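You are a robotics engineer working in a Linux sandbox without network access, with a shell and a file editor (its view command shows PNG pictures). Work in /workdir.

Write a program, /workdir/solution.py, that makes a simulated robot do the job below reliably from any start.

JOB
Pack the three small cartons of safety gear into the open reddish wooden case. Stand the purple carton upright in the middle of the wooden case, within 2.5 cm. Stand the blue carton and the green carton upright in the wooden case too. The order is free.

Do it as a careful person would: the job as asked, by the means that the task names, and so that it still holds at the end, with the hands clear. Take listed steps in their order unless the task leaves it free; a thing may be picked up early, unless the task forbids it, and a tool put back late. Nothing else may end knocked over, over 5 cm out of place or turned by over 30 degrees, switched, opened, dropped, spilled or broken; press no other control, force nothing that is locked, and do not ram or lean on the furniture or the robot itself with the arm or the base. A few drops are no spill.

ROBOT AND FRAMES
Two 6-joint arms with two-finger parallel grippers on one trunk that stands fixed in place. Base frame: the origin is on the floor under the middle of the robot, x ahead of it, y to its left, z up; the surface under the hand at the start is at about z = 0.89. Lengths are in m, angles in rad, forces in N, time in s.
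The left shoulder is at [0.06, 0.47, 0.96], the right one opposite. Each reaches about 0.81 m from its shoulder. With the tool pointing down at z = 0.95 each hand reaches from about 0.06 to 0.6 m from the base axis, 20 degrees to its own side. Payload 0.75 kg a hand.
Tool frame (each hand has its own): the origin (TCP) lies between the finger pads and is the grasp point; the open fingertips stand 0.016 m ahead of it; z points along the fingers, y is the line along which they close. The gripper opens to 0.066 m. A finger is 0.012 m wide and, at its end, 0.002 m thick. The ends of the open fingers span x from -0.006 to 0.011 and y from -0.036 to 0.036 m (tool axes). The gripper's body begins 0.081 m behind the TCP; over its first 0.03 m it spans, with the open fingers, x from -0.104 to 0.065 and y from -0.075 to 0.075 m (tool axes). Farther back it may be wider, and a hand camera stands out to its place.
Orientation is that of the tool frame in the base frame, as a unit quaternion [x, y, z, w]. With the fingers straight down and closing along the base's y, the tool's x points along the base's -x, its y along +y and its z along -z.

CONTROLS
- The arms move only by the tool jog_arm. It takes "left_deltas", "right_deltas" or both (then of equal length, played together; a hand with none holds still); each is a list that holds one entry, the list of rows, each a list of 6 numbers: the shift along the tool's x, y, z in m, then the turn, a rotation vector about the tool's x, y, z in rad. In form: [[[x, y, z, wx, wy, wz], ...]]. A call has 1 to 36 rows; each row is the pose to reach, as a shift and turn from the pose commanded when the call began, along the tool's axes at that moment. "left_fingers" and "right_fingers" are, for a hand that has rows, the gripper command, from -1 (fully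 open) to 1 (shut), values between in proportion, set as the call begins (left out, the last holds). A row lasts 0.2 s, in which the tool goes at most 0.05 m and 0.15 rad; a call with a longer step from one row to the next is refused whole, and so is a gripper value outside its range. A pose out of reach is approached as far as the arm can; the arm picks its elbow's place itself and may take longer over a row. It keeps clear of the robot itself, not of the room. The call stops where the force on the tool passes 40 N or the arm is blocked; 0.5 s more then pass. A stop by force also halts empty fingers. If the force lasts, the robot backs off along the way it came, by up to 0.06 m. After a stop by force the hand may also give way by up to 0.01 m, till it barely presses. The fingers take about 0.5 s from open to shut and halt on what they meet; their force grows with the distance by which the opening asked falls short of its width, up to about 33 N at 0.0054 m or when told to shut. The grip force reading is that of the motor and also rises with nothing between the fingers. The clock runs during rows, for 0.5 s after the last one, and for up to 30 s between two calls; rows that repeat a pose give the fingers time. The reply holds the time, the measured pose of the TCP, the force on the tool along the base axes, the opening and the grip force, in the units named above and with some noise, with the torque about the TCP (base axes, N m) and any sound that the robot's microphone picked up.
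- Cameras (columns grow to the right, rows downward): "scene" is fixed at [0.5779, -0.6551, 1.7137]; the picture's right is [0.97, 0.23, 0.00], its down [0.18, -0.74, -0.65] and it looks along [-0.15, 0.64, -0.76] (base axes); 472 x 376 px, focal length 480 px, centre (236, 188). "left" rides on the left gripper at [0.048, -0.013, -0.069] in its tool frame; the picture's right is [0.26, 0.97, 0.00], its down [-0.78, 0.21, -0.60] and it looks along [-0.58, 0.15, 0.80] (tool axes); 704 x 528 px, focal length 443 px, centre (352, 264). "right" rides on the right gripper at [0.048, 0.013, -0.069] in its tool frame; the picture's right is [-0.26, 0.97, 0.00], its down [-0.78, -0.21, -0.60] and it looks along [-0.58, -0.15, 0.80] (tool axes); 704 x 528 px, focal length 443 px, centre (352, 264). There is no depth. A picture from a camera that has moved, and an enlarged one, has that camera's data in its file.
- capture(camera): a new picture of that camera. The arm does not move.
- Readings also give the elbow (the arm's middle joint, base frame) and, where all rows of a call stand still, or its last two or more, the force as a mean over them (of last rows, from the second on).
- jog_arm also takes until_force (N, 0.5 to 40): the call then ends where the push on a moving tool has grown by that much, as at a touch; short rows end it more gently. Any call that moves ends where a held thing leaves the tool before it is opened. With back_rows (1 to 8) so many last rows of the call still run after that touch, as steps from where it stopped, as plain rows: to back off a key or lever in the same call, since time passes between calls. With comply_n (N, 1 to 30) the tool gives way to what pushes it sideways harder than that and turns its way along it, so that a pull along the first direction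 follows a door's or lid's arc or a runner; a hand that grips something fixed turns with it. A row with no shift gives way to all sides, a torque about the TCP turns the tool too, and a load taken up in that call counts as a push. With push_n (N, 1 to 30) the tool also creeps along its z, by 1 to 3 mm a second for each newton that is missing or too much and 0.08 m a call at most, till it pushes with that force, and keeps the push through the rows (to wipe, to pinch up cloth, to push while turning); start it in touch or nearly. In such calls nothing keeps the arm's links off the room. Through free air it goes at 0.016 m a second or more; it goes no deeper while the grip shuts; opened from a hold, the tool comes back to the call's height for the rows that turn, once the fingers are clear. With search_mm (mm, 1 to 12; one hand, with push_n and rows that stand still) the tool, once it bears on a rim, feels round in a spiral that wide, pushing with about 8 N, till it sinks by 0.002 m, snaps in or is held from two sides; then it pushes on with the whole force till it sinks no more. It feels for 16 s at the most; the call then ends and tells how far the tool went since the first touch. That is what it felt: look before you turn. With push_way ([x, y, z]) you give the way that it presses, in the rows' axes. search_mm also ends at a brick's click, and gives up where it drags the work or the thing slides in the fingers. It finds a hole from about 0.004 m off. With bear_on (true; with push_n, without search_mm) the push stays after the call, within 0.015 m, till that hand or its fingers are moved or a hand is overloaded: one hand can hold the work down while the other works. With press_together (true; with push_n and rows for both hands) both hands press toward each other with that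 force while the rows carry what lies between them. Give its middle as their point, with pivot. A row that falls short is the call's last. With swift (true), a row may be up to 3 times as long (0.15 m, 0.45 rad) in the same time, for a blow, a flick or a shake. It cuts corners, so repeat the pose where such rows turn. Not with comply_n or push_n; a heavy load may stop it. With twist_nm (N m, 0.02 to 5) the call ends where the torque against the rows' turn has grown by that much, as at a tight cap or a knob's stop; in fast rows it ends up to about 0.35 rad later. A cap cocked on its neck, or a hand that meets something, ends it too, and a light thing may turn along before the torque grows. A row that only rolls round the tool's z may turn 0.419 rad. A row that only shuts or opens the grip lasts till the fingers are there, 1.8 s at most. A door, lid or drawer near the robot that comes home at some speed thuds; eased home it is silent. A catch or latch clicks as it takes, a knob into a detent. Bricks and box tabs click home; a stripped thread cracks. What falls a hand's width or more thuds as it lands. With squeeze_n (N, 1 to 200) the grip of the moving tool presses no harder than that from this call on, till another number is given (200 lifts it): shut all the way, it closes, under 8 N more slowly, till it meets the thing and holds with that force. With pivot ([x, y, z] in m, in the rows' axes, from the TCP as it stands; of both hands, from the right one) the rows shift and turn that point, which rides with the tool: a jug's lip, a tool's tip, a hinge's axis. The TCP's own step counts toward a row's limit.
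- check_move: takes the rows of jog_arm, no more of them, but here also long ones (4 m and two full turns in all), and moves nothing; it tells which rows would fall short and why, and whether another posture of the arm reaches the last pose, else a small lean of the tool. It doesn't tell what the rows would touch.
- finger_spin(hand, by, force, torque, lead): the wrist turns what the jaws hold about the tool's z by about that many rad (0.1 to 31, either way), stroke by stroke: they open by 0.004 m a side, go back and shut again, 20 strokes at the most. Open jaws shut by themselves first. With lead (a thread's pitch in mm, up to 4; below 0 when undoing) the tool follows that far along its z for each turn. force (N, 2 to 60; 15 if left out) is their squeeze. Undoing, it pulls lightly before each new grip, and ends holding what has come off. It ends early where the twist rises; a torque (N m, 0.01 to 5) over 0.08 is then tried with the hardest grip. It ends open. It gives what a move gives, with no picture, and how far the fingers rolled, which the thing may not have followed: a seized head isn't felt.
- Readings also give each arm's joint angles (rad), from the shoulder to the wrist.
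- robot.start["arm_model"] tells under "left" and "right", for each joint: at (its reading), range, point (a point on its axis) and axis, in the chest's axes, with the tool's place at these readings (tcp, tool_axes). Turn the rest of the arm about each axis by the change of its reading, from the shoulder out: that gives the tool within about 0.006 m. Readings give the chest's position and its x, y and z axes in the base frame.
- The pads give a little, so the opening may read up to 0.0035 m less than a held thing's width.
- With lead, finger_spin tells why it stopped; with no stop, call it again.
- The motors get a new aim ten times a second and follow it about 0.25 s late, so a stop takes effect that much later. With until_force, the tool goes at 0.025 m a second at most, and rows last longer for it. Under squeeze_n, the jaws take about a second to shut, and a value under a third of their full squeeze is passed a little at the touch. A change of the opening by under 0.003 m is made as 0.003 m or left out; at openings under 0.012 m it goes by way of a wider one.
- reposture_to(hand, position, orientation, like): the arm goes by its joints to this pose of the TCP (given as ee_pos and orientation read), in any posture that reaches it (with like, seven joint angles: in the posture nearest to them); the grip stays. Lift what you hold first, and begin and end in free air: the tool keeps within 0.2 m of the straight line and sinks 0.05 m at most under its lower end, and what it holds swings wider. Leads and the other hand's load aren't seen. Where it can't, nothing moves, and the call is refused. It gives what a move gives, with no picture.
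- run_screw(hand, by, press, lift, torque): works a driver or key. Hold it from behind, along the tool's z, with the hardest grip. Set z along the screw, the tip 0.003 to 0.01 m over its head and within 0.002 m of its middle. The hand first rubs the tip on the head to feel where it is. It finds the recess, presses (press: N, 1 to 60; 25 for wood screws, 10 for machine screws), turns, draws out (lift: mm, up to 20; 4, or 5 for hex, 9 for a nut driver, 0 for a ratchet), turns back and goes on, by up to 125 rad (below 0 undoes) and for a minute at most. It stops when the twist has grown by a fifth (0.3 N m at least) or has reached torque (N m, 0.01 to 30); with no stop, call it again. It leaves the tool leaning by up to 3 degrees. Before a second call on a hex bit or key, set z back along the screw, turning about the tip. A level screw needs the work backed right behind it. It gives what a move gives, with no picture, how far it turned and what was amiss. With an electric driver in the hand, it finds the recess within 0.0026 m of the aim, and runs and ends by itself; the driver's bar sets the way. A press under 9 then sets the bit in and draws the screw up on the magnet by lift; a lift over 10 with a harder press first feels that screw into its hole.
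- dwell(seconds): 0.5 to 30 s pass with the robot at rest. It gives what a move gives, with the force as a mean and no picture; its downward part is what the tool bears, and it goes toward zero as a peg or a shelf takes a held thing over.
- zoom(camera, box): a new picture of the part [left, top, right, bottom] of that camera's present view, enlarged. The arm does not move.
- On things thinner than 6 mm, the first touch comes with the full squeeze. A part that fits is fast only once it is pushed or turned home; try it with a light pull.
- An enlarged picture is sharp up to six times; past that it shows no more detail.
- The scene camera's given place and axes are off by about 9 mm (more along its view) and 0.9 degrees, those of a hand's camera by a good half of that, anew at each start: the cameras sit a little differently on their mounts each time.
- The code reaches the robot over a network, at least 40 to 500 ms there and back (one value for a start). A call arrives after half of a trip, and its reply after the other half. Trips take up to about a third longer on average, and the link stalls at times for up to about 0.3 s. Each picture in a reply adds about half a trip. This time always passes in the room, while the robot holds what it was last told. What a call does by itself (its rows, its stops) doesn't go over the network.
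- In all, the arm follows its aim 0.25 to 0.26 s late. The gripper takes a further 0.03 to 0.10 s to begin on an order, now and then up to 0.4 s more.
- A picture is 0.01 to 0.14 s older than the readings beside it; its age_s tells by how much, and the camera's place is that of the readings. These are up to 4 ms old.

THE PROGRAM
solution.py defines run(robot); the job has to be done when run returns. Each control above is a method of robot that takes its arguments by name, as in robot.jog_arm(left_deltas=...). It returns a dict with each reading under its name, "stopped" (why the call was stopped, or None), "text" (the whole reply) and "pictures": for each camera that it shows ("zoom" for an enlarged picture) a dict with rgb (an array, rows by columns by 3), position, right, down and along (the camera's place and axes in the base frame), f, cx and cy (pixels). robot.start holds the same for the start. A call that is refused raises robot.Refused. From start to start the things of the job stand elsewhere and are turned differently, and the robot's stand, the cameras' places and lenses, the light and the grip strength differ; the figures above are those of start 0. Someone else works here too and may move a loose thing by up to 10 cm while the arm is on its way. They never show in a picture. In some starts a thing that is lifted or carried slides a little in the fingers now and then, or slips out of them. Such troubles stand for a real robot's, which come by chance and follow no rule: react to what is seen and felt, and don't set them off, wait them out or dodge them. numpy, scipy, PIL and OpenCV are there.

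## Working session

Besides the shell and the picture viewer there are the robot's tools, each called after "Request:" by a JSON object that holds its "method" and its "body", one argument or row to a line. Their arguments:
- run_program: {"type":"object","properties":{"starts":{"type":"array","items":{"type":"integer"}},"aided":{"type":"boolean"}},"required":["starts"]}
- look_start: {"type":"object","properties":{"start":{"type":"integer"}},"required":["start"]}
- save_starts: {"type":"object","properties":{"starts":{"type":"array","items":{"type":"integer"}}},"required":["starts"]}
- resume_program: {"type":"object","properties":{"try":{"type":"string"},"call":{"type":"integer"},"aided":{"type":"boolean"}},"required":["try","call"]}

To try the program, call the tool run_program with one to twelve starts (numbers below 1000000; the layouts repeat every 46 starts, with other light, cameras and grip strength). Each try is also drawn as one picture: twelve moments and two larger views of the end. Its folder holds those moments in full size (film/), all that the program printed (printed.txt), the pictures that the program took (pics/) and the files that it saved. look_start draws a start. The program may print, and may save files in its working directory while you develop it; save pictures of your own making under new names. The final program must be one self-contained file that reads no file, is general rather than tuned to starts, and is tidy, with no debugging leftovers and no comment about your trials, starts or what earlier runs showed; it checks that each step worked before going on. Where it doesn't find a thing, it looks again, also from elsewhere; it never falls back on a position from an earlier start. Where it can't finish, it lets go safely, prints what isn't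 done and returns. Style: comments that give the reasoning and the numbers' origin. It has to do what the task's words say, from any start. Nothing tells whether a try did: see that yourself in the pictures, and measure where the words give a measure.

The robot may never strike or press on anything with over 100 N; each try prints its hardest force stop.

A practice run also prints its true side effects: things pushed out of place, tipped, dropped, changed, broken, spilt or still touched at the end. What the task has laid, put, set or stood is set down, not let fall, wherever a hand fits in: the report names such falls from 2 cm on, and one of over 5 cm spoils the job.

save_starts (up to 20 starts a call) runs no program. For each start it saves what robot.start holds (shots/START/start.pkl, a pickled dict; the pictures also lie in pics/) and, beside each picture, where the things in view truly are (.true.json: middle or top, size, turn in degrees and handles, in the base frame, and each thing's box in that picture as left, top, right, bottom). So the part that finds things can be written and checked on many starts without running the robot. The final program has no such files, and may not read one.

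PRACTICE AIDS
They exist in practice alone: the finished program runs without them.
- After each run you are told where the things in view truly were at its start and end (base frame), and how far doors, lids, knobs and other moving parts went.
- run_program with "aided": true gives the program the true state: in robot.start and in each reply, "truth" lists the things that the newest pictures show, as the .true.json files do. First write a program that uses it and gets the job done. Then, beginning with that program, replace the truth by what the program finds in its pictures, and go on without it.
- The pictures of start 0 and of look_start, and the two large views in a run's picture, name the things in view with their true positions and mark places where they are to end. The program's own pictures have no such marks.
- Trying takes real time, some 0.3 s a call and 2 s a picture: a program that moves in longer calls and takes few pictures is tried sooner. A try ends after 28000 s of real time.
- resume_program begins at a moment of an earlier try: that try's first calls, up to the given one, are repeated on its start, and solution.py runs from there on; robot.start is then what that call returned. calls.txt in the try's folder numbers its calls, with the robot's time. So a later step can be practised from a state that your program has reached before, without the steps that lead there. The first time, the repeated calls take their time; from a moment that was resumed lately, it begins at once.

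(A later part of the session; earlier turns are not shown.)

```bash
cd /workdir && cat src/3_world.py
```

```text
# -------------------------------------------------------------------------- the estimate

# The three ways in which a carton can rest: upright, on its narrow side and flat.
POSTURES = (np.eye(4), turn("y", np.pi / 2), turn("x", np.pi / 2))
# Sigmas of a thing's pose, along and about the base's axes: one that rests somewhere near ...
RESTING = np.array([0.03, 0.03, 0.0005, 0.003, 0.003, 20 * DEG])
# ... and, in the tool's axes, one between the pads, which fix y and the turns about x and z.
HELD = np.array([0.004, 0.001, 0.004, 1 * DEG, 6 * DEG, 1 * DEG])
SLIDE = 0.015       # sigma of a slide in the fingers; three of them take a carton out


class World:
    """Kalman filter over the things' poses and the robot's errors, six numbers to a block.

    A thing's block is a small step about its middle, along the axes of the base or of the
    hand that holds it. "play" is what constant joint errors leave unexplained of a hand's
    pose; it starts afresh with each picture.
    """

    def __init__(self, start):
        blocks = ["scene", "play", *THINGS] + [(kind, hand) for kind in ("joints", "mount") for hand in SIDE]
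        self.slot = {block: slice(6 * k, 6 * k + 6) for k, block in enumerate(blocks)}
        self.mean = np.zeros(6 * len(blocks))
        self.spread = np.zeros((len(self.mean),) * 2)
        self.anchor = dict.fromkeys(THINGS)
        self.holder = dict.fromkeys(THINGS)
        self.fallen = set()                 # cartons that may well be lying
        self.calibrated = dict.fromkeys(SIDE, False)
        self.given = {camera: self.stated_pose(shot) for camera, shot in start["pictures"].items()}
        self.joints, self.opening = {}, {}
        self.read(start)
        # The cameras' sigmas are the stated ones. The stated 2 to 6 degrees of the hand arise
        # mostly in the three small joints of the wrist.
        self.reset("scene", [0.007, 0.007, 0.011] + [0.7 * DEG] * 3)
        for hand in SIDE:
            self.given[hand] = inv(forward(hand, self.joints[hand])) @ self.given[hand]
            self.reset(("mount", hand), [0.004, 0.004, 0.006] + [0.4 * DEG] * 3)
            self.reset(("joints", hand), np.array([0.9, 0.9, 1.0, 2.2, 2.2, 2.5]) * DEG)

    @staticmethod
    def stated_pose(shot):
        pose = shift(shot["position"])
        pose[:3, :3] = Rotation.from_matrix(np.c_[shot["right"], shot["down"], shot["along"]]).as_matrix()
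        return pose

    def read(self, reply):
        for hand in SIDE:
            if hand + "_joint angles" in reply:
                self.joints[hand] = joints_of(hand, reply)
                self.opening[hand] = reply[hand + "_opening"]

    def reset(self, block, sigmas):
        slot = self.slot[block]
        self.mean[slot] = 0
        self.spread[slot, :] = self.spread[:, slot] = 0
        self.loosen(block, sigmas)

    def loosen(self, block, sigmas):
        slot = self.slot[block]
        self.spread[slot, slot] += np.diag(np.square(sigmas))

    def block(self, block, state=None):
        return (self.mean if state is None else state)[..., self.slot[block]]

    def tool(self, hand, state=None):
        """Where the hand truly is."""
        return forward(hand, self.joints[hand] + self.block(("joints", hand), state))

    def camera(self, camera, state=None):
        if camera == "scene":
            return self.given[camera] @ to_pose(self.block("scene", state))
        return (self.tool(camera, state) @ to_pose(self.block("play", state)) @ self.given[camera]
                @ to_pose(self.block(("mount", camera), state)))

    def local(self, name, state=None):
        """A thing's pose in the frame of the base, or of the hand that holds it."""
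        middle = self.anchor[name][:3, 3]
        return shift(middle) @ to_pose(self.block(name, state)) @ shift(-middle) @ self.anchor[name]

    def pose(self, name, state=None):
        if self.holder[name] is None:
            return self.local(name, state)
        return (self.tool(self.holder[name], state) @ to_pose(self.block("play", state))
                @ self.local(name, state))

    def known(self):
        return [name for name in THINGS if self.anchor[name] is not None]

    def missing(self):
        return [name for name in THINGS if self.anchor[name] is None]

    def standing(self, but=None):
        return {name: self.pose(name) for name in self.known() if name != but and not self.holder[name]}

    def view(self, camera, name, state=None):
        if name == "fingers":
            return inv(self.given[camera] @ to_pose(self.block(("mount", camera), state)))
        return inv(self.camera(camera, state)) @ self.pose(name, state)

    def linearise(self, camera, name, state):
        """A thing's view, and how that changes with the state."""
        view = self.view(camera, name, state)
        nudged = self.view(camera, name, state + 1e-5 * np.eye(len(state)))
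        return view, to_step(inv(view) @ nudged).T / 1e-5

    def expect(self, camera, name):
        view, slope = self.linearise(camera, name, self.mean)
        return view, slope @ self.spread @ slope.T + 1e-8 * np.eye(6)

    def absorb(self, camera, name, picture, fit):
        """Iterated Kalman update with the edges of a fit."""
        stiffness, pull = fit.match.normal_equations(picture, fit.view)
        state = self.mean
        for _ in range(3):
            view, slope = self.linearise(camera, name, state)
            gain = self.spread @ slope.T @ inv(np.eye(6) + stiffness @ slope @ self.spread @ slope.T)
            off = to_step(inv(fit.view) @ view) - slope @ (state - self.mean)
            state = self.mean - gain @ (pull + stiffness @ off)
        self.mean = state
        self.spread = self.spread - gain @ stiffness @ slope @ self.spread
        self.spread = (self.spread + self.spread.T) / 2

    def rest(self, name, pose, sigmas=RESTING):
        """Take a thing to rest at about this pose, squarely on the bench or the case's floor."""
        pose = pose.copy()
        axis = np.abs(pose[2, :3]).argmax()
        lean = np.cross(pose[:3, axis] * np.sign(pose[2, axis]), [0, 0, 1])
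        spin = Rotation.from_rotvec(lean * np.arcsin(min(norm(lean), 1)) / (norm(lean) + 1e-12))
        pose[:3, :3] = spin.as_matrix() @ pose[:3, :3]
        packed = name != "case" and "case" in self.known() and in_case(self.pose("case"), pose[:3, 3])
        pose[2, 3] = (FLOOR if packed else BENCH) + half_height(pose, SIZE[name])
        self.anchor[name], self.holder[name] = pose, None
        self.reset(name, sigmas)

    def hold(self, name, hand):
        """Take a carton to be gripped: the pads have centred it and squared it to themselves."""
        pose = inv(self.tool(hand)) @ self.pose(name)
        pose[:3, :3] = Rotation.align_vectors([[0, np.sign(pose[1, 1]), 0]],
                                              [pose[:3, 1]])[0].as_matrix() @ pose[:3, :3]
        pose[1, 3] = 0
        self.anchor[name], self.holder[name] = pose, hand
        self.reset(name, HELD)

    def allow_slide(self, name):
        """A carton that has been lifted or carried may have slid down and turned."""
        self.loosen(name, HELD * [1, 0.3, 1, 0.3, 1, 0.3])
        down = np.r_[SLIDE * self.tool(self.holder[name])[2, :3], 0, 0, 0]
        self.spread[self.slot[name], self.slot[name]] += np.outer(down, down)

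    def hang_sigma(self, name):
        """How unsure it is how far down a held carton hangs."""
        up = np.r_[self.tool(self.holder[name])[2, :3], 0, 0, 0]
        return np.sqrt(up @ self.spread[self.slot[name], self.slot[name]] @ up)

    def face(self, name, like):
        """A carton looks the same after half a turn: name its axes to match this pose."""
        self.anchor[name] = max(self.anchor[name] @ HALF_TURNS,
                                key=lambda pose: np.trace(pose[:3, :3].T @ like[:3, :3]))

    def forget(self, name):
        self.anchor[name] = self.holder[name] = None

    def drop(self, name):
        self.forget(name)
        self.fallen.add(name)

    def doubt(self, name):
        """A thing that was not seen where it should be may have been nudged."""
        self.loosen(name, RESTING / 3)

    def screens(self, camera, name):
        """The boxes that may hide part of a thing from this camera."""
        boxes = []
        for other in self.known():
            if other != name:
                view = self.view(camera, other)
                boxes += case_walls(view) if other == "case" else [(view, CARTON)]
        return [(view, size + 0.003) for view, size in boxes]

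    def prepare(self, camera, shot, shrink):
        picture = Picture(shot, shrink)
        if camera != "scene":
            picture.hide_fingers(self.view(camera, "fingers"), self.opening[camera],
                                 1 + (4 if self.calibrated[camera] else 24) // shrink)
        picture.sort_colours()
        return picture

    def observe(self, camera, shot):
        """Bring the estimate up to date with a picture; returns the things that it confirms."""
        self.reset("play", [0.001] * 3 + [0.2 * DEG] * 3)
        if camera != "scene":
            # The joints' errors drift a little with posture and load.
            self.loosen(("joints", camera), np.array([0.03, 0.04, 0.05, 0.12, 0.12, 0.12]) * DEG)
            self.calibrate(camera, Picture(shot))
        prepared = functools.cache(lambda shrink: self.prepare(camera, shot, shrink))
        picture, seen = prepared(1), []
        order = sorted(THINGS, key=lambda name: -picture.masks[name].sum())
        for name in order:
            if name in self.known():
                # Close up, a pixel would be finer than the cartons are true to their shape.
                away = norm(np.maximum(np.abs(eye_of(self.view(camera, name))) - SIZE[name] / 2, 0))
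                shrink = 1 if name == "case" or away > 0.12 else 2 if away > 0.06 else 4
                if self.follow(camera, name, prepared(shrink)):
                    seen.append(name)
        for name in order:
            if name not in seen and not self.holder[name]:
                if self.search(camera, name, picture):
                    seen.append(name)
                elif name in self.known() and self.vacated(camera, name, picture):
                    self.forget(name)
        self.mean[self.slot["play"]] = 0
        return seen

    def calibrate(self, hand, picture):
        """The open fingers' outline tells how the camera sits on the hand."""
        if not self.calibrated[hand] and self.opening[hand] > JAWS - 0.002:
            fit = picture.fit_fingers(*self.expect(hand, "fingers"), JAWS)
            if fit and fit.agree > 0.8 and fit.surprise < 30:
                self.absorb(hand, "fingers", picture, fit)
                self.calibrated[hand] = True

    def follow(self, camera, name, picture):
        """Look for a thing where it is expected. Chance exceeds a surprise of 25 (six degrees
        of freedom) less than once in a thousand times; beyond that the thing has moved."""
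        if picture.masks[name].sum() < 40:
            return False
        fit = picture.fit(name, *self.expect(camera, name), self.screens(camera, name))
        if not fit or fit.surprise > 25 or fit.agree < 0.6 or fit.clash > 0.15 or fit.whole < 0.12:
            return False
        self.absorb(camera, name, picture, fit)
        return True

    def search(self, camera, name, picture):
        """Look for a thing wherever its colour shows on the bench. A new pose is taken only
        if much of the outline is seen and no other pose explains the picture as well."""
        eye = self.camera(camera)
        labels, stats, centres = picture.blobs[name]
        # Colour that the thing does not explain, if it is where it was thought to be.
        stray = picture.masks[name].copy()
        if name in self.known():
            stray &= cv2.dilate(picture.fill_box(self.view(camera, name), SIZE[name]), np.ones((7, 7))) == 0
        before = self.anchor[name], self.mean.copy(), self.spread.copy()
        sigmas = RESTING * ([2, 2, 1, 1, 1, 1] if name == "case" else [1, 1, 8, 1, 1, 1])
        spots = []
        for blob in 1 + np.argsort(-stats[1:, cv2.CC_STAT_AREA])[:4]:
            ray = eye[:3, :3] @ np.r_[(centres[blob] - picture.centre) / picture.f, 1]
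            depth = (BENCH + 0.05 - eye[2, 3]) / min(ray[2], -1e-3)
            spot = eye[:3, 3] + depth * ray
            # In the arms' range, and showing at least half as much as the smallest face.
            area = stats[blob, cv2.CC_STAT_AREA] * (depth / picture.f) ** 2
            if (0.1 < spot[0] < 0.95 and abs(spot[1]) < 0.8 and area > np.sort(SIZE[name])[:2].prod() / 2
                    and stray[labels == blob].mean() > 0.1):
                spots.append(spot)
        fits = []
        for posture in POSTURES[:1 if name == "case" else 3]:
            # From above, upright and on the narrow side look much alike: history decides.
            odds = 1 if posture is POSTURES[0] or name in self.fallen else 0.75
            for spot, yaw in itertools.product(spots, np.arange(4) * np.pi / 4):
                self.rest(name, shift(spot) @ turn("z", yaw) @ posture, sigmas)
                fit = picture.fit(name, *self.expect(camera, name), self.screens(camera, name))
                if fit and fit.surprise < 30 and fit.clash < 0.12:
                    fits.append((odds * fit.agree * np.sqrt(fit.whole) - fit.clash, fit))
        self.anchor[name], self.mean, self.spread = before
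        if not fits:
            return False
        merit, best = max(fits, key=lambda entry: entry[0])
        rival = max((other for other, fit in fits if self.differ(fit.view, best.view)), default=0)
        if best.agree < 0.7 or best.whole < 0.4 or rival > 0.9 * merit:
            return False
        self.rest(name, eye @ best.view)
        self.absorb(camera, name, picture, best)
        return True

    @staticmethod
    def differ(one, other):
        """Whether two poses of a box differ by more than noise and the box's symmetry."""
        between = inv(one) @ other
        return norm(between[:3, 3]) > 0.03 or np.abs(np.diag(between)[:3]).min() < np.cos(20 * DEG)

    def vacated(self, camera, name, picture):
        """Whether the picture shows bare wood where the thing was thought to be."""
        inner = np.array(list(itertools.product(np.linspace(-0.4, 0.4, 5), repeat=3))) * SIZE[name]
        points = apply(self.view(camera, name), inner)
        pixels = picture.project(points)
        pixels = pixels[(points[:, 2] > 0.02) & picture.inside(pixels)
                        & ~blocked(points, self.screens(camera, name))]
        bare = picture.wood if name == "case" else picture.wood | picture.masks["case"]
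        count, own = picture.at(bare, pixels).sum(), picture.at(picture.masks[name], pixels).sum()
        return count > 25 and count > 0.6 * len(pixels) and own < 0.1 * count
```

```bash
cd /workdir && cat dev/dbg.py; cat dev/replay.py; cat dev/stops.py; cat dev/t9.py; ls runs dev
```

```text
# ================================================================ practice logging (not final)
import pickle, time, traceback
np.set_printoptions(precision=1, suppress=True, linewidth=200)
NAMES = {'box of mask filters': 'purple', 'box of nitrile gloves': 'blue', 'box of lens wipes': 'green', 'cherry box': 'case'}
LOG, TRUTH, CALLS = [], {}, [0]
import builtins
_F = open('trace.txt', 'w')


def print(*a, **k):
    t = ' '.join(map(str, a)); _F.write(t + '\n'); _F.flush()
    if not t.startswith(('#', 'PLAN', '   STOPPED')): builtins.print('#%d' % CALLS[0], t)


class Spy:
    def __init__(s, robot):
        s.r = robot; s.start = robot.start; s.Refused = robot.Refused; s.note(robot.start); LOG.append(('start', {}, robot.start))
    def note(s, r):
        if r.get('truth'):
            TRUTH.clear()
            for x in r['truth']:
                if x['name'] in NAMES and 'centre' in x: TRUTH[NAMES[x['name']]] = x
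    def __getattr__(s, k):
        def call(**kw):
            r = getattr(s.r, k)(**kw); s.note(r); CALLS[0] += 1
            LOG.append((k, kw, r))
            if r.get('stopped'): print('   STOPPED', r['stopped'])
            return r
        return call


def _wrap(cls, name, after):
    old = getattr(cls, name)
    def new(self, *a, **k):
        t0 = time.process_time(); out = old(self, *a, **k); after(self, out, time.process_time() - t0, *a, **k); return out
    setattr(cls, name, new)


def _obs(W, seen, dt, cam, shot):
    o = []
    for n in W.known():
        P = W.pose(n); tag = n[0].upper() if n in seen else n[0]
        if W.holder[n]:
            L = inv(W.local(n)); tag += '*[%.0f,%.0f,l%.0f]' % (L[0, 3] * 1e3, (0.05 - L[2, 3]) * 1e3, np.degrees(np.arcsin(L[0, 2]))); tag += '?' * int(W.hang_sigma(n) > .006)
        if n in TRUTH:
            x = TRUTH[n]; d = (P[:3, 3] - x['centre']) * 1e3
            tag += '(%.0f,%.0f,%.0f;%.0f)' % (*d, (np.degrees(yaw_of(P)) - x.get('yaw', 0) + 90) % 180 - 90)
        else: tag += '<%.0f,%.0f,%.0f>' % tuple(P[:3, 3] * 1e3)
        if abs(P[2, 2]) < .9: tag += 'LYING'
        o.append(tag)
    print('#%d look %s: %s  cal %s %.1fs' % (CALLS[0], cam, ' '.join(o), ''.join(h[0] for h in SIDE if W.calibrated[h]), dt))


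def _fol(A, out, dt, poses, pace, learn=True):
    T = within_reach(A.hand, poses[-1]); P = A.pose(); r = LOG[-1][2]
    print('#%d   %s t%.0f n%d to %s miss %s %.1fdeg F%s open %.1f q4 %.0f%s' % (CALLS[0], A.hand[0], r['t'], len(poses), (T[:3, 3] * 1e3).round().astype(int), (P - T)[:3, 3] * 1e3,
          norm(to_step(inv(T) @ P)[3:]) / DEG, np.round(r[A.hand + '_ft_force']).astype(int), A.world.opening[A.hand] * 1e3, A.world.joints[A.hand][4] / DEG, '' if learn else ' nl'))


def _fin(A, out, dt, opening):
    r = LOG[-1][2]; print('#%d   %s t%.0f fingers %.0f -> %.1f force %.1f' % (CALLS[0], A.hand[0], r['t'], opening * 1e3, r[A.hand + '_opening'] * 1e3, r[A.hand + '_grip_force']))


def _plan(Pl, m, dt, todo):
    if m is None: print('PLAN none'); return
    g = m.grip; others = {k: v for k, v in Pl.poses.items() if k != m.name}
    c = [Stances(p[None], [g]).costs(others)[0, 0] if p is not None else 0 for p in (m.source, m.target)]; loc = (inv(Pl.poses['case']) @ m.target)[:2, 3]
    print(f"PLAN {m.name} {g.hand} lean {np.degrees(np.arcsin(g.pose[0,2])):.0f} d{(0.05-g.pose[2,3])*1000:.0f} b{-g.pose[0,3]*1000:.0f} to ({loc[0]*1000:.0f},{loc[1]*1000:.0f}) cost {c[0]:.1f}/{c[1]:.1f} {dt:.1f}s")


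_wrap(World, 'observe', _obs); _wrap(Arm, 'follow', _fol); _wrap(Arm, 'fingers', _fin); _wrap(Planner, 'first_move', _plan)
_run = run


def run(robot):
    try:
        _run(Spy(robot))
    except BaseException:
        traceback.print_exc(); print(traceback.format_exc()); raise
    finally:
        for _, _, r in LOG:
            for p in r.get('pictures', {}).values(): p['rgb'] = np.asarray(p['rgb'], np.uint8)
        pickle.dump([(k, a, dict(r)) for k, a, r in LOG], open('log.pkl', 'wb'))
"""replay.py run k1,k2..: feed a logged run's pictures to the present World; draw overlays at these calls"""
import sys,pickle,time;sys.path.insert(0,'dev')
import core
from core import *
from PIL import Image
NAMES = {'box of mask filters': 'purple', 'box of nitrile gloves': 'blue', 'box of lens wipes': 'green', 'cherry box': 'case'}
def tru(r): return {NAMES[x['name']]:x for x in r.get('truth') or [] if x['name'] in NAMES and 'centre' in x}
def overlay(W,cam,shot,before=None):
    p=Picture(shot)
    if cam!='scene': p.hide_fingers(W.view(cam,'fingers'),W.opening[cam],5)
    p.sort_colours();im=np.zeros_like(p.rgb);im[p.wood]=(200,180,120);im[p.grey]=(70,70,70)
    for n,col in dict(case=(200,60,20),purple=(170,0,220),blue=(0,90,255),green=(0,220,0)).items(): im[p.masks[n]]=col
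    out=[]
    for I in (np.clip(p.rgb*1.2,0,255),im):
        k=600/I.shape[1];I=cv2.resize(I.astype(np.uint8),None,fx=k,fy=k)
        for views,c in ((before or {},(255,255,0)),({n:W.view(cam,n) for n in W.known()},(0,255,255))):
            for n,v in views.items():
                P,_,_=p.outline(n,v,[])
                for u in p.project(apply(v,P)): cv2.circle(I,tuple(int(x) for x in (u+.5)*k),1,c,-1)
        out.append(cv2.copyMakeBorder(I[:480],0,max(0,480-I.shape[0]),0,0,cv2.BORDER_CONSTANT))
    return np.vstack(out)
def line(W,seen,T):
    o=[];worst=0
    for n in THINGS:
        if n not in W.known(): o.append(n[0]+'?');continue
        P=W.pose(n);tag=(n[0].upper() if n in seen else n[0])+('*' if W.holder[n] else '')
        if n in T:
            d=(P[:3,3]-T[n]['centre'])*1e3;y=(np.degrees(yaw_of(P))-T[n].get('yaw',0)+90)%180-90;tag+='(%.0f,%.0f,%.0f;%.0f)'%(*d,y)
        if W.holder[n]: tag+='[l%.0f s%.0f]'%(np.degrees(np.arcsin(W.local(n)[2,0])),W.hang_sigma(n)*1e3)
        if abs(P[2,2])<.9: tag+='LYING'
        o.append(tag)
    return ' '.join(o)
def replay(run,show=(),quiet=False,each=None):
    L=pickle.load(open(f'runs/{run}/log.pkl','rb'));W=World(L[0][2]);ims=[];moved=False
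    for k,(n,a,r) in enumerate(L):
        if k and n not in ('capture','zoom'):
            W.read(r);moved=True
            for h in SIDE:
                held=[x for x in CARTONS if W.holder[x]==h];f=a.get(h+'_fingers')
                ok=-.007<W.opening[h]-.04<.003
                if f==1 and ok and not held and W.standing():
                    x=min((x for x in W.standing() if x!='case'),key=lambda x:norm((W.pose(x)-W.tool(h))[:3,3]));W.hold(x,h)
                elif held and not ok:
                    if f is not None and W.pose(held[0])[2,3]<.96: W.rest(held[0],W.pose(held[0]),RESTING*[.15,.15,1,1,1,.15])
                    else: W.forget(held[0]);W.fallen.add(held[0])
            continue
        for x in CARTONS:
            if W.holder[x] and moved: W.allow_slide(x)
        moved=False
        for c in (('scene','left','right') if k==0 else r['pictures']):
            cam='scene' if c=='zoom' else c;shot=r['pictures'][c];before={x:W.view(cam,x) for x in W.known()}
            seen=W.observe(cam,shot)
            if not quiet: print(f'#{k} {cam}:',line(W,seen,tru(r)),flush=True)
            if each: each(k,cam,W,seen,tru(r),before)
            if k in show: ims.append(overlay(W,cam,shot,before))
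        if show and k>=max(show): break
    if ims: Image.fromarray(np.hstack(ims)).save('dev/a.png')
if __name__=='__main__': replay(sys.argv[1],[int(x) for x in sys.argv[2].split(',')] if len(sys.argv)>2 else ())
import sys,pickle;sys.path.insert(0,'dev')
from core import *
np.set_printoptions(precision=2,suppress=True,linewidth=190)
for run in sys.argv[1:]:
    L=pickle.load(open(f'runs/{run}/log.pkl','rb'));print(run)
    for k,(n,a,r) in enumerate(L):
        if r.get('stopped'):
            h='left' if 'left' in r['stopped'] else 'right';q=joints_of(h,r);P=forward(h,q)
            print(' ',k,r['stopped'][:24],len(a.get(h+'_deltas',[[]])[0]),'tcp',(P[:3,3]*1e3).round(),'wrist %.3f'%norm(wrist_of(h,P)),'q',(q/DEG).round(),'F',np.round(r[h+'_ft_force']),'open %.0f'%(r[h+'_opening']*1e3))
import sys,pickle,time;sys.path.insert(0,'dev')
from core import *
from col import truth
np.set_printoptions(precision=3,suppress=True,linewidth=170)
def P(x): return shift(x['centre'])@turn('z',x['yaw']*DEG)
def desc(m,poses):
    g=m.grip;lean=np.degrees(np.arcsin(g.pose[0,2]));others={k:v for k,v in poses.items() if k!=m.name}
    c=[Stances(p[None],[g]).costs(others)[0,0] for p in (m.source,m.target)]
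    loc=(inv(poses['case'])@m.target)[:2,3]
    return f"{m.name[0]}{g.hand[0].upper()} l{lean:.0f} d{(0.05-g.pose[2,3])*1000:.0f} b{-g.pose[0,3]*1000:.0f} ({loc[0]*1000:.0f},{loc[1]*1000:.0f}) {c[0]:.1f}/{c[1]:.1f}{'' if in_case(poses['case'],m.target[:3,3]) else ' STAGE'}"
class FW:
    def __init__(s,p): s.p=p;s.holder=dict.fromkeys(THINGS)
    def pose(s,n): return s.p[n]
    def standing(s): return dict(s.p)
if __name__=='__main__':
  for s in map(int,sys.argv[1:]):
    tr=truth(s)
    if len(tr)<4: print(s,'no case');continue
    poses={n:P(x) for n,x in tr.items()};todo=list(CARTONS);places=[poses[n][:2,3] for n in CARTONS];o=[];t0=time.time();c0=None
    while todo and len(o)<7:
        pl=Planner(FW(poses),places);c,m=pl.search(poses,todo);c0=c0 or c
        if m is None: o.append('STUCK');break
        o.append(desc(m,poses));places.append(m.source[:2,3]);poses={**poses,m.name:m.target}
        if in_case(poses['case'],m.target[:3,3]): todo.remove(m.name)
    print(s,'%.1f'%c0,' | '.join(o),'%.1fs'%(time.time()-t0),flush=True)
dev:
a.png
b.png
chroma.pkl
col.py
core.py
dbg.py
faces.py
feat.py
fing.py
h.png
holds.py
kin.py
kin0.py
lag.py
lag2.py
m0.png
m12.png
m24.png
m36.png
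mk.sh
mont.py
replay.py
scat.py
src_v1
stops.py
t1.py
t2.py
t3.py
t4.py
t5.py
t6.py
t7.py
t8.py
t9.py
tab.py
vis0.py
x1.py

runs:
004_start0
005_start0
006_start0
006_start22
006_start3
007_start0
008_start0
008_start26
008_start5
009_start0
009_start1
009_start2
009_start4
009_start5
009_start6
010_start10
010_start11
010_start12
010_start13
010_start14
010_start15
010_start16
010_start17
010_start6
010_start7
010_start8
010_start9
```

```bash
cd /workdir && python dev/stops.py 010_start6 010_start8 010_start9 010_start14 2>&1 | head -90
```

```text
010_start6
  63 stopped in row 15 (right 15 tcp [690. -69. 989.] wrist 0.593 q [ 29.  54.  35.  22.  34. -27.] F [-25. -13.  -5.] open 38
010_start8
  30 stopped in row 9 (left h 15 tcp [ 628.   33. 1046.] wrist 0.589 q [-44.  47.  38.  34.  44. -39.] F [-16.  16.  -9.] open 39
  40 stopped in row 9 (left h 14 tcp [ 628.   29. 1036.] wrist 0.589 q [-44.  48.  39.  35.  43. -40.] F [-18.  19.  -9.] open 39
  94 stopped in row 10 (left  15 tcp [ 672.   76. 1027.] wrist 0.591 q [-28.  50.  36. -30.  41.  36.] F [-25.  12.  -7.] open 39
  107 stopped in row 10 (left  14 tcp [ 676.   78. 1041.] wrist 0.594 q [-28.  50.  34. -28.  42.  33.] F [-25.  12.  -8.] open 39
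  151 stopped in row 7 (left h 14 tcp [ 614.  155. 1070.] wrist 0.591 q [-36.  40.  36.  22.  71. -32.] F [-19.  16. -14.] open 39
010_start9
  32 stopped in row 13 (left  15 tcp [ 718.  226. 1005.] wrist 0.591 q [-23.  48.  36.  11.  51.  -9.] F [-24.  11. -10.] open 38
  46 stopped in row 12 (left  14 tcp [719. 224. 989.] wrist 0.592 q [-19.  50.  36.  -6.  51.  15.] F [-23.   8.  -8.] open 38
  57 stopped in row 1 (left h 1 tcp [ 693.  234. 1080.] wrist 0.596 q [-19.  42.  32.  -5.  61.  14.] F [22. -7. 10.] open 38
  70 stopped in row 12 (left  13 tcp [718. 226. 990.] wrist 0.587 q [-19.  48.  40.  -6.  48.  16.] F [ 6. -2.  0.] open 38
  81 stopped in row 1 (left h 1 tcp [ 680.  239. 1089.] wrist 0.597 q [-19.  41.  31.  -4.  66.  14.] F [-25.   9. -14.] open 38
  97 stopped in row 1 (left h 1 tcp [721. 223. 983.] wrist 0.595 q [-19.  52.  33.  -5.  53.  15.] F [23. -8.  6.] open 38
  130 stopped in row 10 (left  12 tcp [468. -81. 992.] wrist 0.592 q [-58.  49.  36.  18.  58. -21.] F [-16.  25.  -8.] open 66
  147 stopped in row 7 (left h 11 tcp [469. -78. 996.] wrist 0.594 q [-58.  49.  34.  17.  60. -20.] F [-12.  19.  -8.] open 66
  148 stopped in row 2 (left h 4 tcp [ 466.  -76. 1000.] wrist 0.592 q [-58.  48.  36.  17.  60. -20.] F [-12.  18.  -2.] open 66
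  171 stopped in row 2 (left h 17 tcp [ 449.  -43. 1097.] wrist 0.597 q [-57.  40.  31.  14.  71. -15.] F [-14.  22. -15.] open 38
  176 stopped in row 3 (left h 17 tcp [ 470.  -28. 1088.] wrist 0.595 q [-54.  40.  33.  13.  70. -13.] F [-19.  29. -14.] open 38
  181 stopped in row 5 (left h 16 tcp [ 509.    7. 1086.] wrist 0.593 q [-49.  39.  35.  10.  68. -10.] F [-20.  23. -15.] open 38
  186 stopped in row 5 (left h 13 tcp [ 544.   45. 1083.] wrist 0.592 q [-43.  38.  36.   8.  68.  -6.] F [-20.  20. -14.] open 38
  191 stopped in row 5 (left h 11 tcp [ 574.   86. 1087.] wrist 0.591 q [-38.  37.  37.   6.  68.  -2.] F [-25.  20. -14.] open 38
  196 stopped in row 5 (left h 9 tcp [ 591.  112. 1084.] wrist 0.589 q [-35.  37.  38.   4.  67.  -0.] F [-23.  17. -15.] open 38
  201 stopped in row 4 (left h 7 tcp [ 609.  144. 1084.] wrist 0.587 q [-31.  36.  40.   3.  66.   2.] F [-0.  2.  2.] open 38
  245 stopped in row 11 (left  15 tcp [ 656.  301. 1045.] wrist 0.590 q [-14.  39.  37.  -5.  76.  18.] F [-28.   8. -13.] open 38
  258 stopped in row 9 (left h 13 tcp [ 659.  301. 1054.] wrist 0.591 q [-17.  39.  37.   4.  75.  -0.] F [-26.   9. -12.] open 38
  268 stopped in row 11 (left  15 tcp [ 659.  298. 1044.] wrist 0.590 q [-17.  40.  37.   3.  75.  -0.] F [-29.   9. -13.] open 38
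  277 stopped in row 10 (left  14 tcp [ 660.  298. 1049.] wrist 0.591 q [-17.  39.  37.   3.  75.   0.] F [-26.   8. -13.] open 38
  286 stopped in row 12 (left  15 tcp [ 660.  300. 1041.] wrist 0.588 q [-17.  39.  39.   4.  73.  -0.] F [-30.   9. -13.] open 38
  296 stopped in row 11 (left  15 tcp [ 659.  298. 1043.] wrist 0.589 q [-17.  39.  38.   4.  75.   0.] F [-31.   9. -13.] open 38
010_start14
  30 stopped in row 11 (left  14 tcp [ 679.  226. 1022.] wrist 0.590 q [-17.  44.  38. -17.  63.  31.] F [-30.   8.  -9.] open 39
  39 stopped in row 13 (left  15 tcp [680. 226. 999.] wrist 0.586 q [-17.  45.  41. -17.  60.  32.] F [-26.   7.  -8.] open 39
  52 stopped in row 12 (left  16 tcp [ 685.  227. 1020.] wrist 0.591 q [-17.  45.  36. -17.  62.  31.] F [-26.   7. -10.] open 39
  66 stopped in row 11 (left  15 tcp [ 684.  229. 1003.] wrist 0.593 q [-17.  47.  35. -16.  64.  31.] F [-29.   8.  -8.] open 39
  79 stopped in row 11 (left  14 tcp [ 681.  225. 1019.] wrist 0.591 q [-17.  45.  36. -17.  63.  31.] F [-31.   9. -10.] open 39
  90 stopped in row 1 (left h 1 tcp [ 655.  236. 1087.] wrist 0.597 q [-17.  40.  31. -16.  73.  28.] F [-17.   4.  -9.] open 39
  100 stopped in row 11 (left  15 tcp [ 681.  225. 1021.] wrist 0.593 q [-17.  45.  35. -17.  64.  31.] F [-31.   9. -10.] open 39
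  113 stopped in row 11 (left  15 tcp [ 683.  230. 1026.] wrist 0.593 q [-17.  45.  35. -17.  64.  30.] F [-34.  10. -11.] open 39
  125 stopped in row 1 (left h 1 tcp [ 663.  231. 1074.] wrist 0.597 q [-17.  42.  31. -16.  72.  28.] F [-28.   9. -13.] open 39
  136 stopped in row 12 (left  15 tcp [ 682.  228. 1007.] wrist 0.590 q [-17.  45.  38. -18.  62.  32.] F [-28.   8.  -9.] open 39
  148 stopped in row 1 (left h 1 tcp [ 658.  233. 1088.] wrist 0.598 q [-17.  41.  30. -16.  73.  28.] F [-7.  3. -3.] open 39
  156 stopped in row 11 (left  15 tcp [ 682.  228. 1022.] wrist 0.591 q [-17.  45.  37. -17.  63.  32.] F [-33.   9. -10.] open 39
  169 stopped in row 10 (left  13 tcp [ 683.  225. 1020.] wrist 0.593 q [-17.  46.  35. -17.  63.  31.] F [-32.   8. -10.] open 39
  214 stopped in row 10 (left  14 tcp [ 659.  140. 1036.] wrist 0.592 q [-37.  47.  36.  35.  59. -43.] F [-22.  17.  -8.] open 38
  220 stopped in row 4 (left h 4 tcp [ 662.  150. 1091.] wrist 0.595 q [-33.  42.  33.  22.  58. -22.] F [ 1.  0. -1.] open 38
  228 stopped in row 1 (left h 1 tcp [ 663.  151. 1082.] wrist 0.591 q [-33.  41.  37.  20.  55. -22.] F [-12.   9.  -5.] open 38
  238 stopped in row 1 (left h 1 tcp [ 659.  147. 1086.] wrist 0.594 q [-33.  42.  34.  20.  58. -21.] F [12. -8.  6.] open 38
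  247 stopped in row 1 (left h 1 tcp [ 660.  151. 1091.] wrist 0.592 q [-33.  41.  35.  20.  57. -21.] F [-9.  6. -1.] open 38
  256 stopped in row 1 (left h 1 tcp [ 658.  147. 1078.] wrist 0.589 q [-33.  41.  39.  20.  54. -23.] F [-13.   9.  -5.] open 38
  265 stopped in row 3 (left h 15 tcp [ 660.  151. 1088.] wrist 0.593 q [-33.  41.  35.  20.  58. -21.] F [-28.  19. -13.] open 38
  274 stopped in row 1 (left h 1 tcp [ 659.  147. 1079.] wrist 0.590 q [-33.  41.  37.  20.  56. -21.] F [12. -8.  8.] open 38
  283 stopped in row 1 (left h 1 tcp [ 661.  150. 1092.] wrist 0.594 q [-33.  42.  34.  19.  57. -21.] F [10. -5.  7.] open 38
  294 stopped in row 2 (left h 2 tcp [ 664.  144. 1065.] wrist 0.597 q [-33.  45.  31.  19.  59. -20.] F [ 3. -2.  5.] open 38
  295 stopped in row 3 (left h 3 tcp [ 659.  147. 1082.] wrist 0.595 q [-33.  43.  33.  19.  59. -21.] F [ 5. -4.  8.] open 38
  296 stopped in row 2 (left h 2 tcp [ 654.  150. 1106.] wrist 0.596 q [-33.  41.  32.  18.  60. -20.] F [-28.  18. -14.] open 38
  305 stopped in row 4 (left h 14 tcp [ 660.  148. 1085.] wrist 0.590 q [-33.  41.  37.  20.  55. -22.] F [-25.  16. -13.] open 38
  316 stopped in row 3 (left h 14 tcp [ 658.  147. 1085.] wrist 0.590 q [-33.  41.  37.  20.  56. -22.] F [-27.  19. -12.] open 38
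  325 stopped in row 3 (left h 15 tcp [ 659.  147. 1079.] wrist 0.589 q [-33.  41.  38.  21.  55. -23.] F [-20.  13. -11.] open 38
  334 stopped in row 3 (left h 15 tcp [ 659.  150. 1084.] wrist 0.591 q [-33.  41.  37.  20.  56. -22.] F [-27.  18. -12.] open 38
  340 stopped in row 3 (left h 3 tcp [ 660.  148. 1092.] wrist 0.595 q [-33.  42.  33.  21.  59. -20.] F [12. -8.  6.] open 38
  345 stopped in row 3 (left h 3 tcp [ 659.  150. 1092.] wrist 0.595 q [-33.  42.  33.  21.  59. -21.] F [-22.  16. -12.] open 38
  353 stopped in row 1 (left h 1 tcp [ 660.  150. 1082.] wrist 0.590 q [-33.  41.  37.  20.  56. -22.] F [-28.  19. -13.] open 38
  362 stopped in row 1 (left h 1 tcp [ 659.  148. 1078.] wrist 0.590 q [-33.  41.  37.  21.  56. -23.] F [-29.  18. -13.] open 38
  371 stopped in row 1 (left h 1 tcp [ 657.  148. 1087.] wrist 0.591 q [-33.  41.  37.  20.  56. -22.] F [-15.  10.  -6.] open 38
  380 stopped in row 1 (left h 1 tcp [ 659.  147. 1083.] wrist 0.592 q [-33.  41.  36.  20.  56. -22.] F [-16.  11.  -6.] open 38
  389 stopped in row 1 (left h 1 tcp [ 660.  150. 1085.] wrist 0.591 q [-33.  41.  36.  20.  56. -22.] F [-15.  10.  -6.] open 38
  398 stopped in row 1 (left h 1 tcp [ 660.  149. 1088.] wrist 0.594 q [-33.  42.  34.  19.  57. -21.] F [-11.   7.  -3.] open 38
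  400 stopped in row 4 (left h 13 tcp [ 653.  149. 1089.] wrist 0.591 q [-32.  40.  37.  15.  57. -14.] F [-28.  18. -14.] open 38
```

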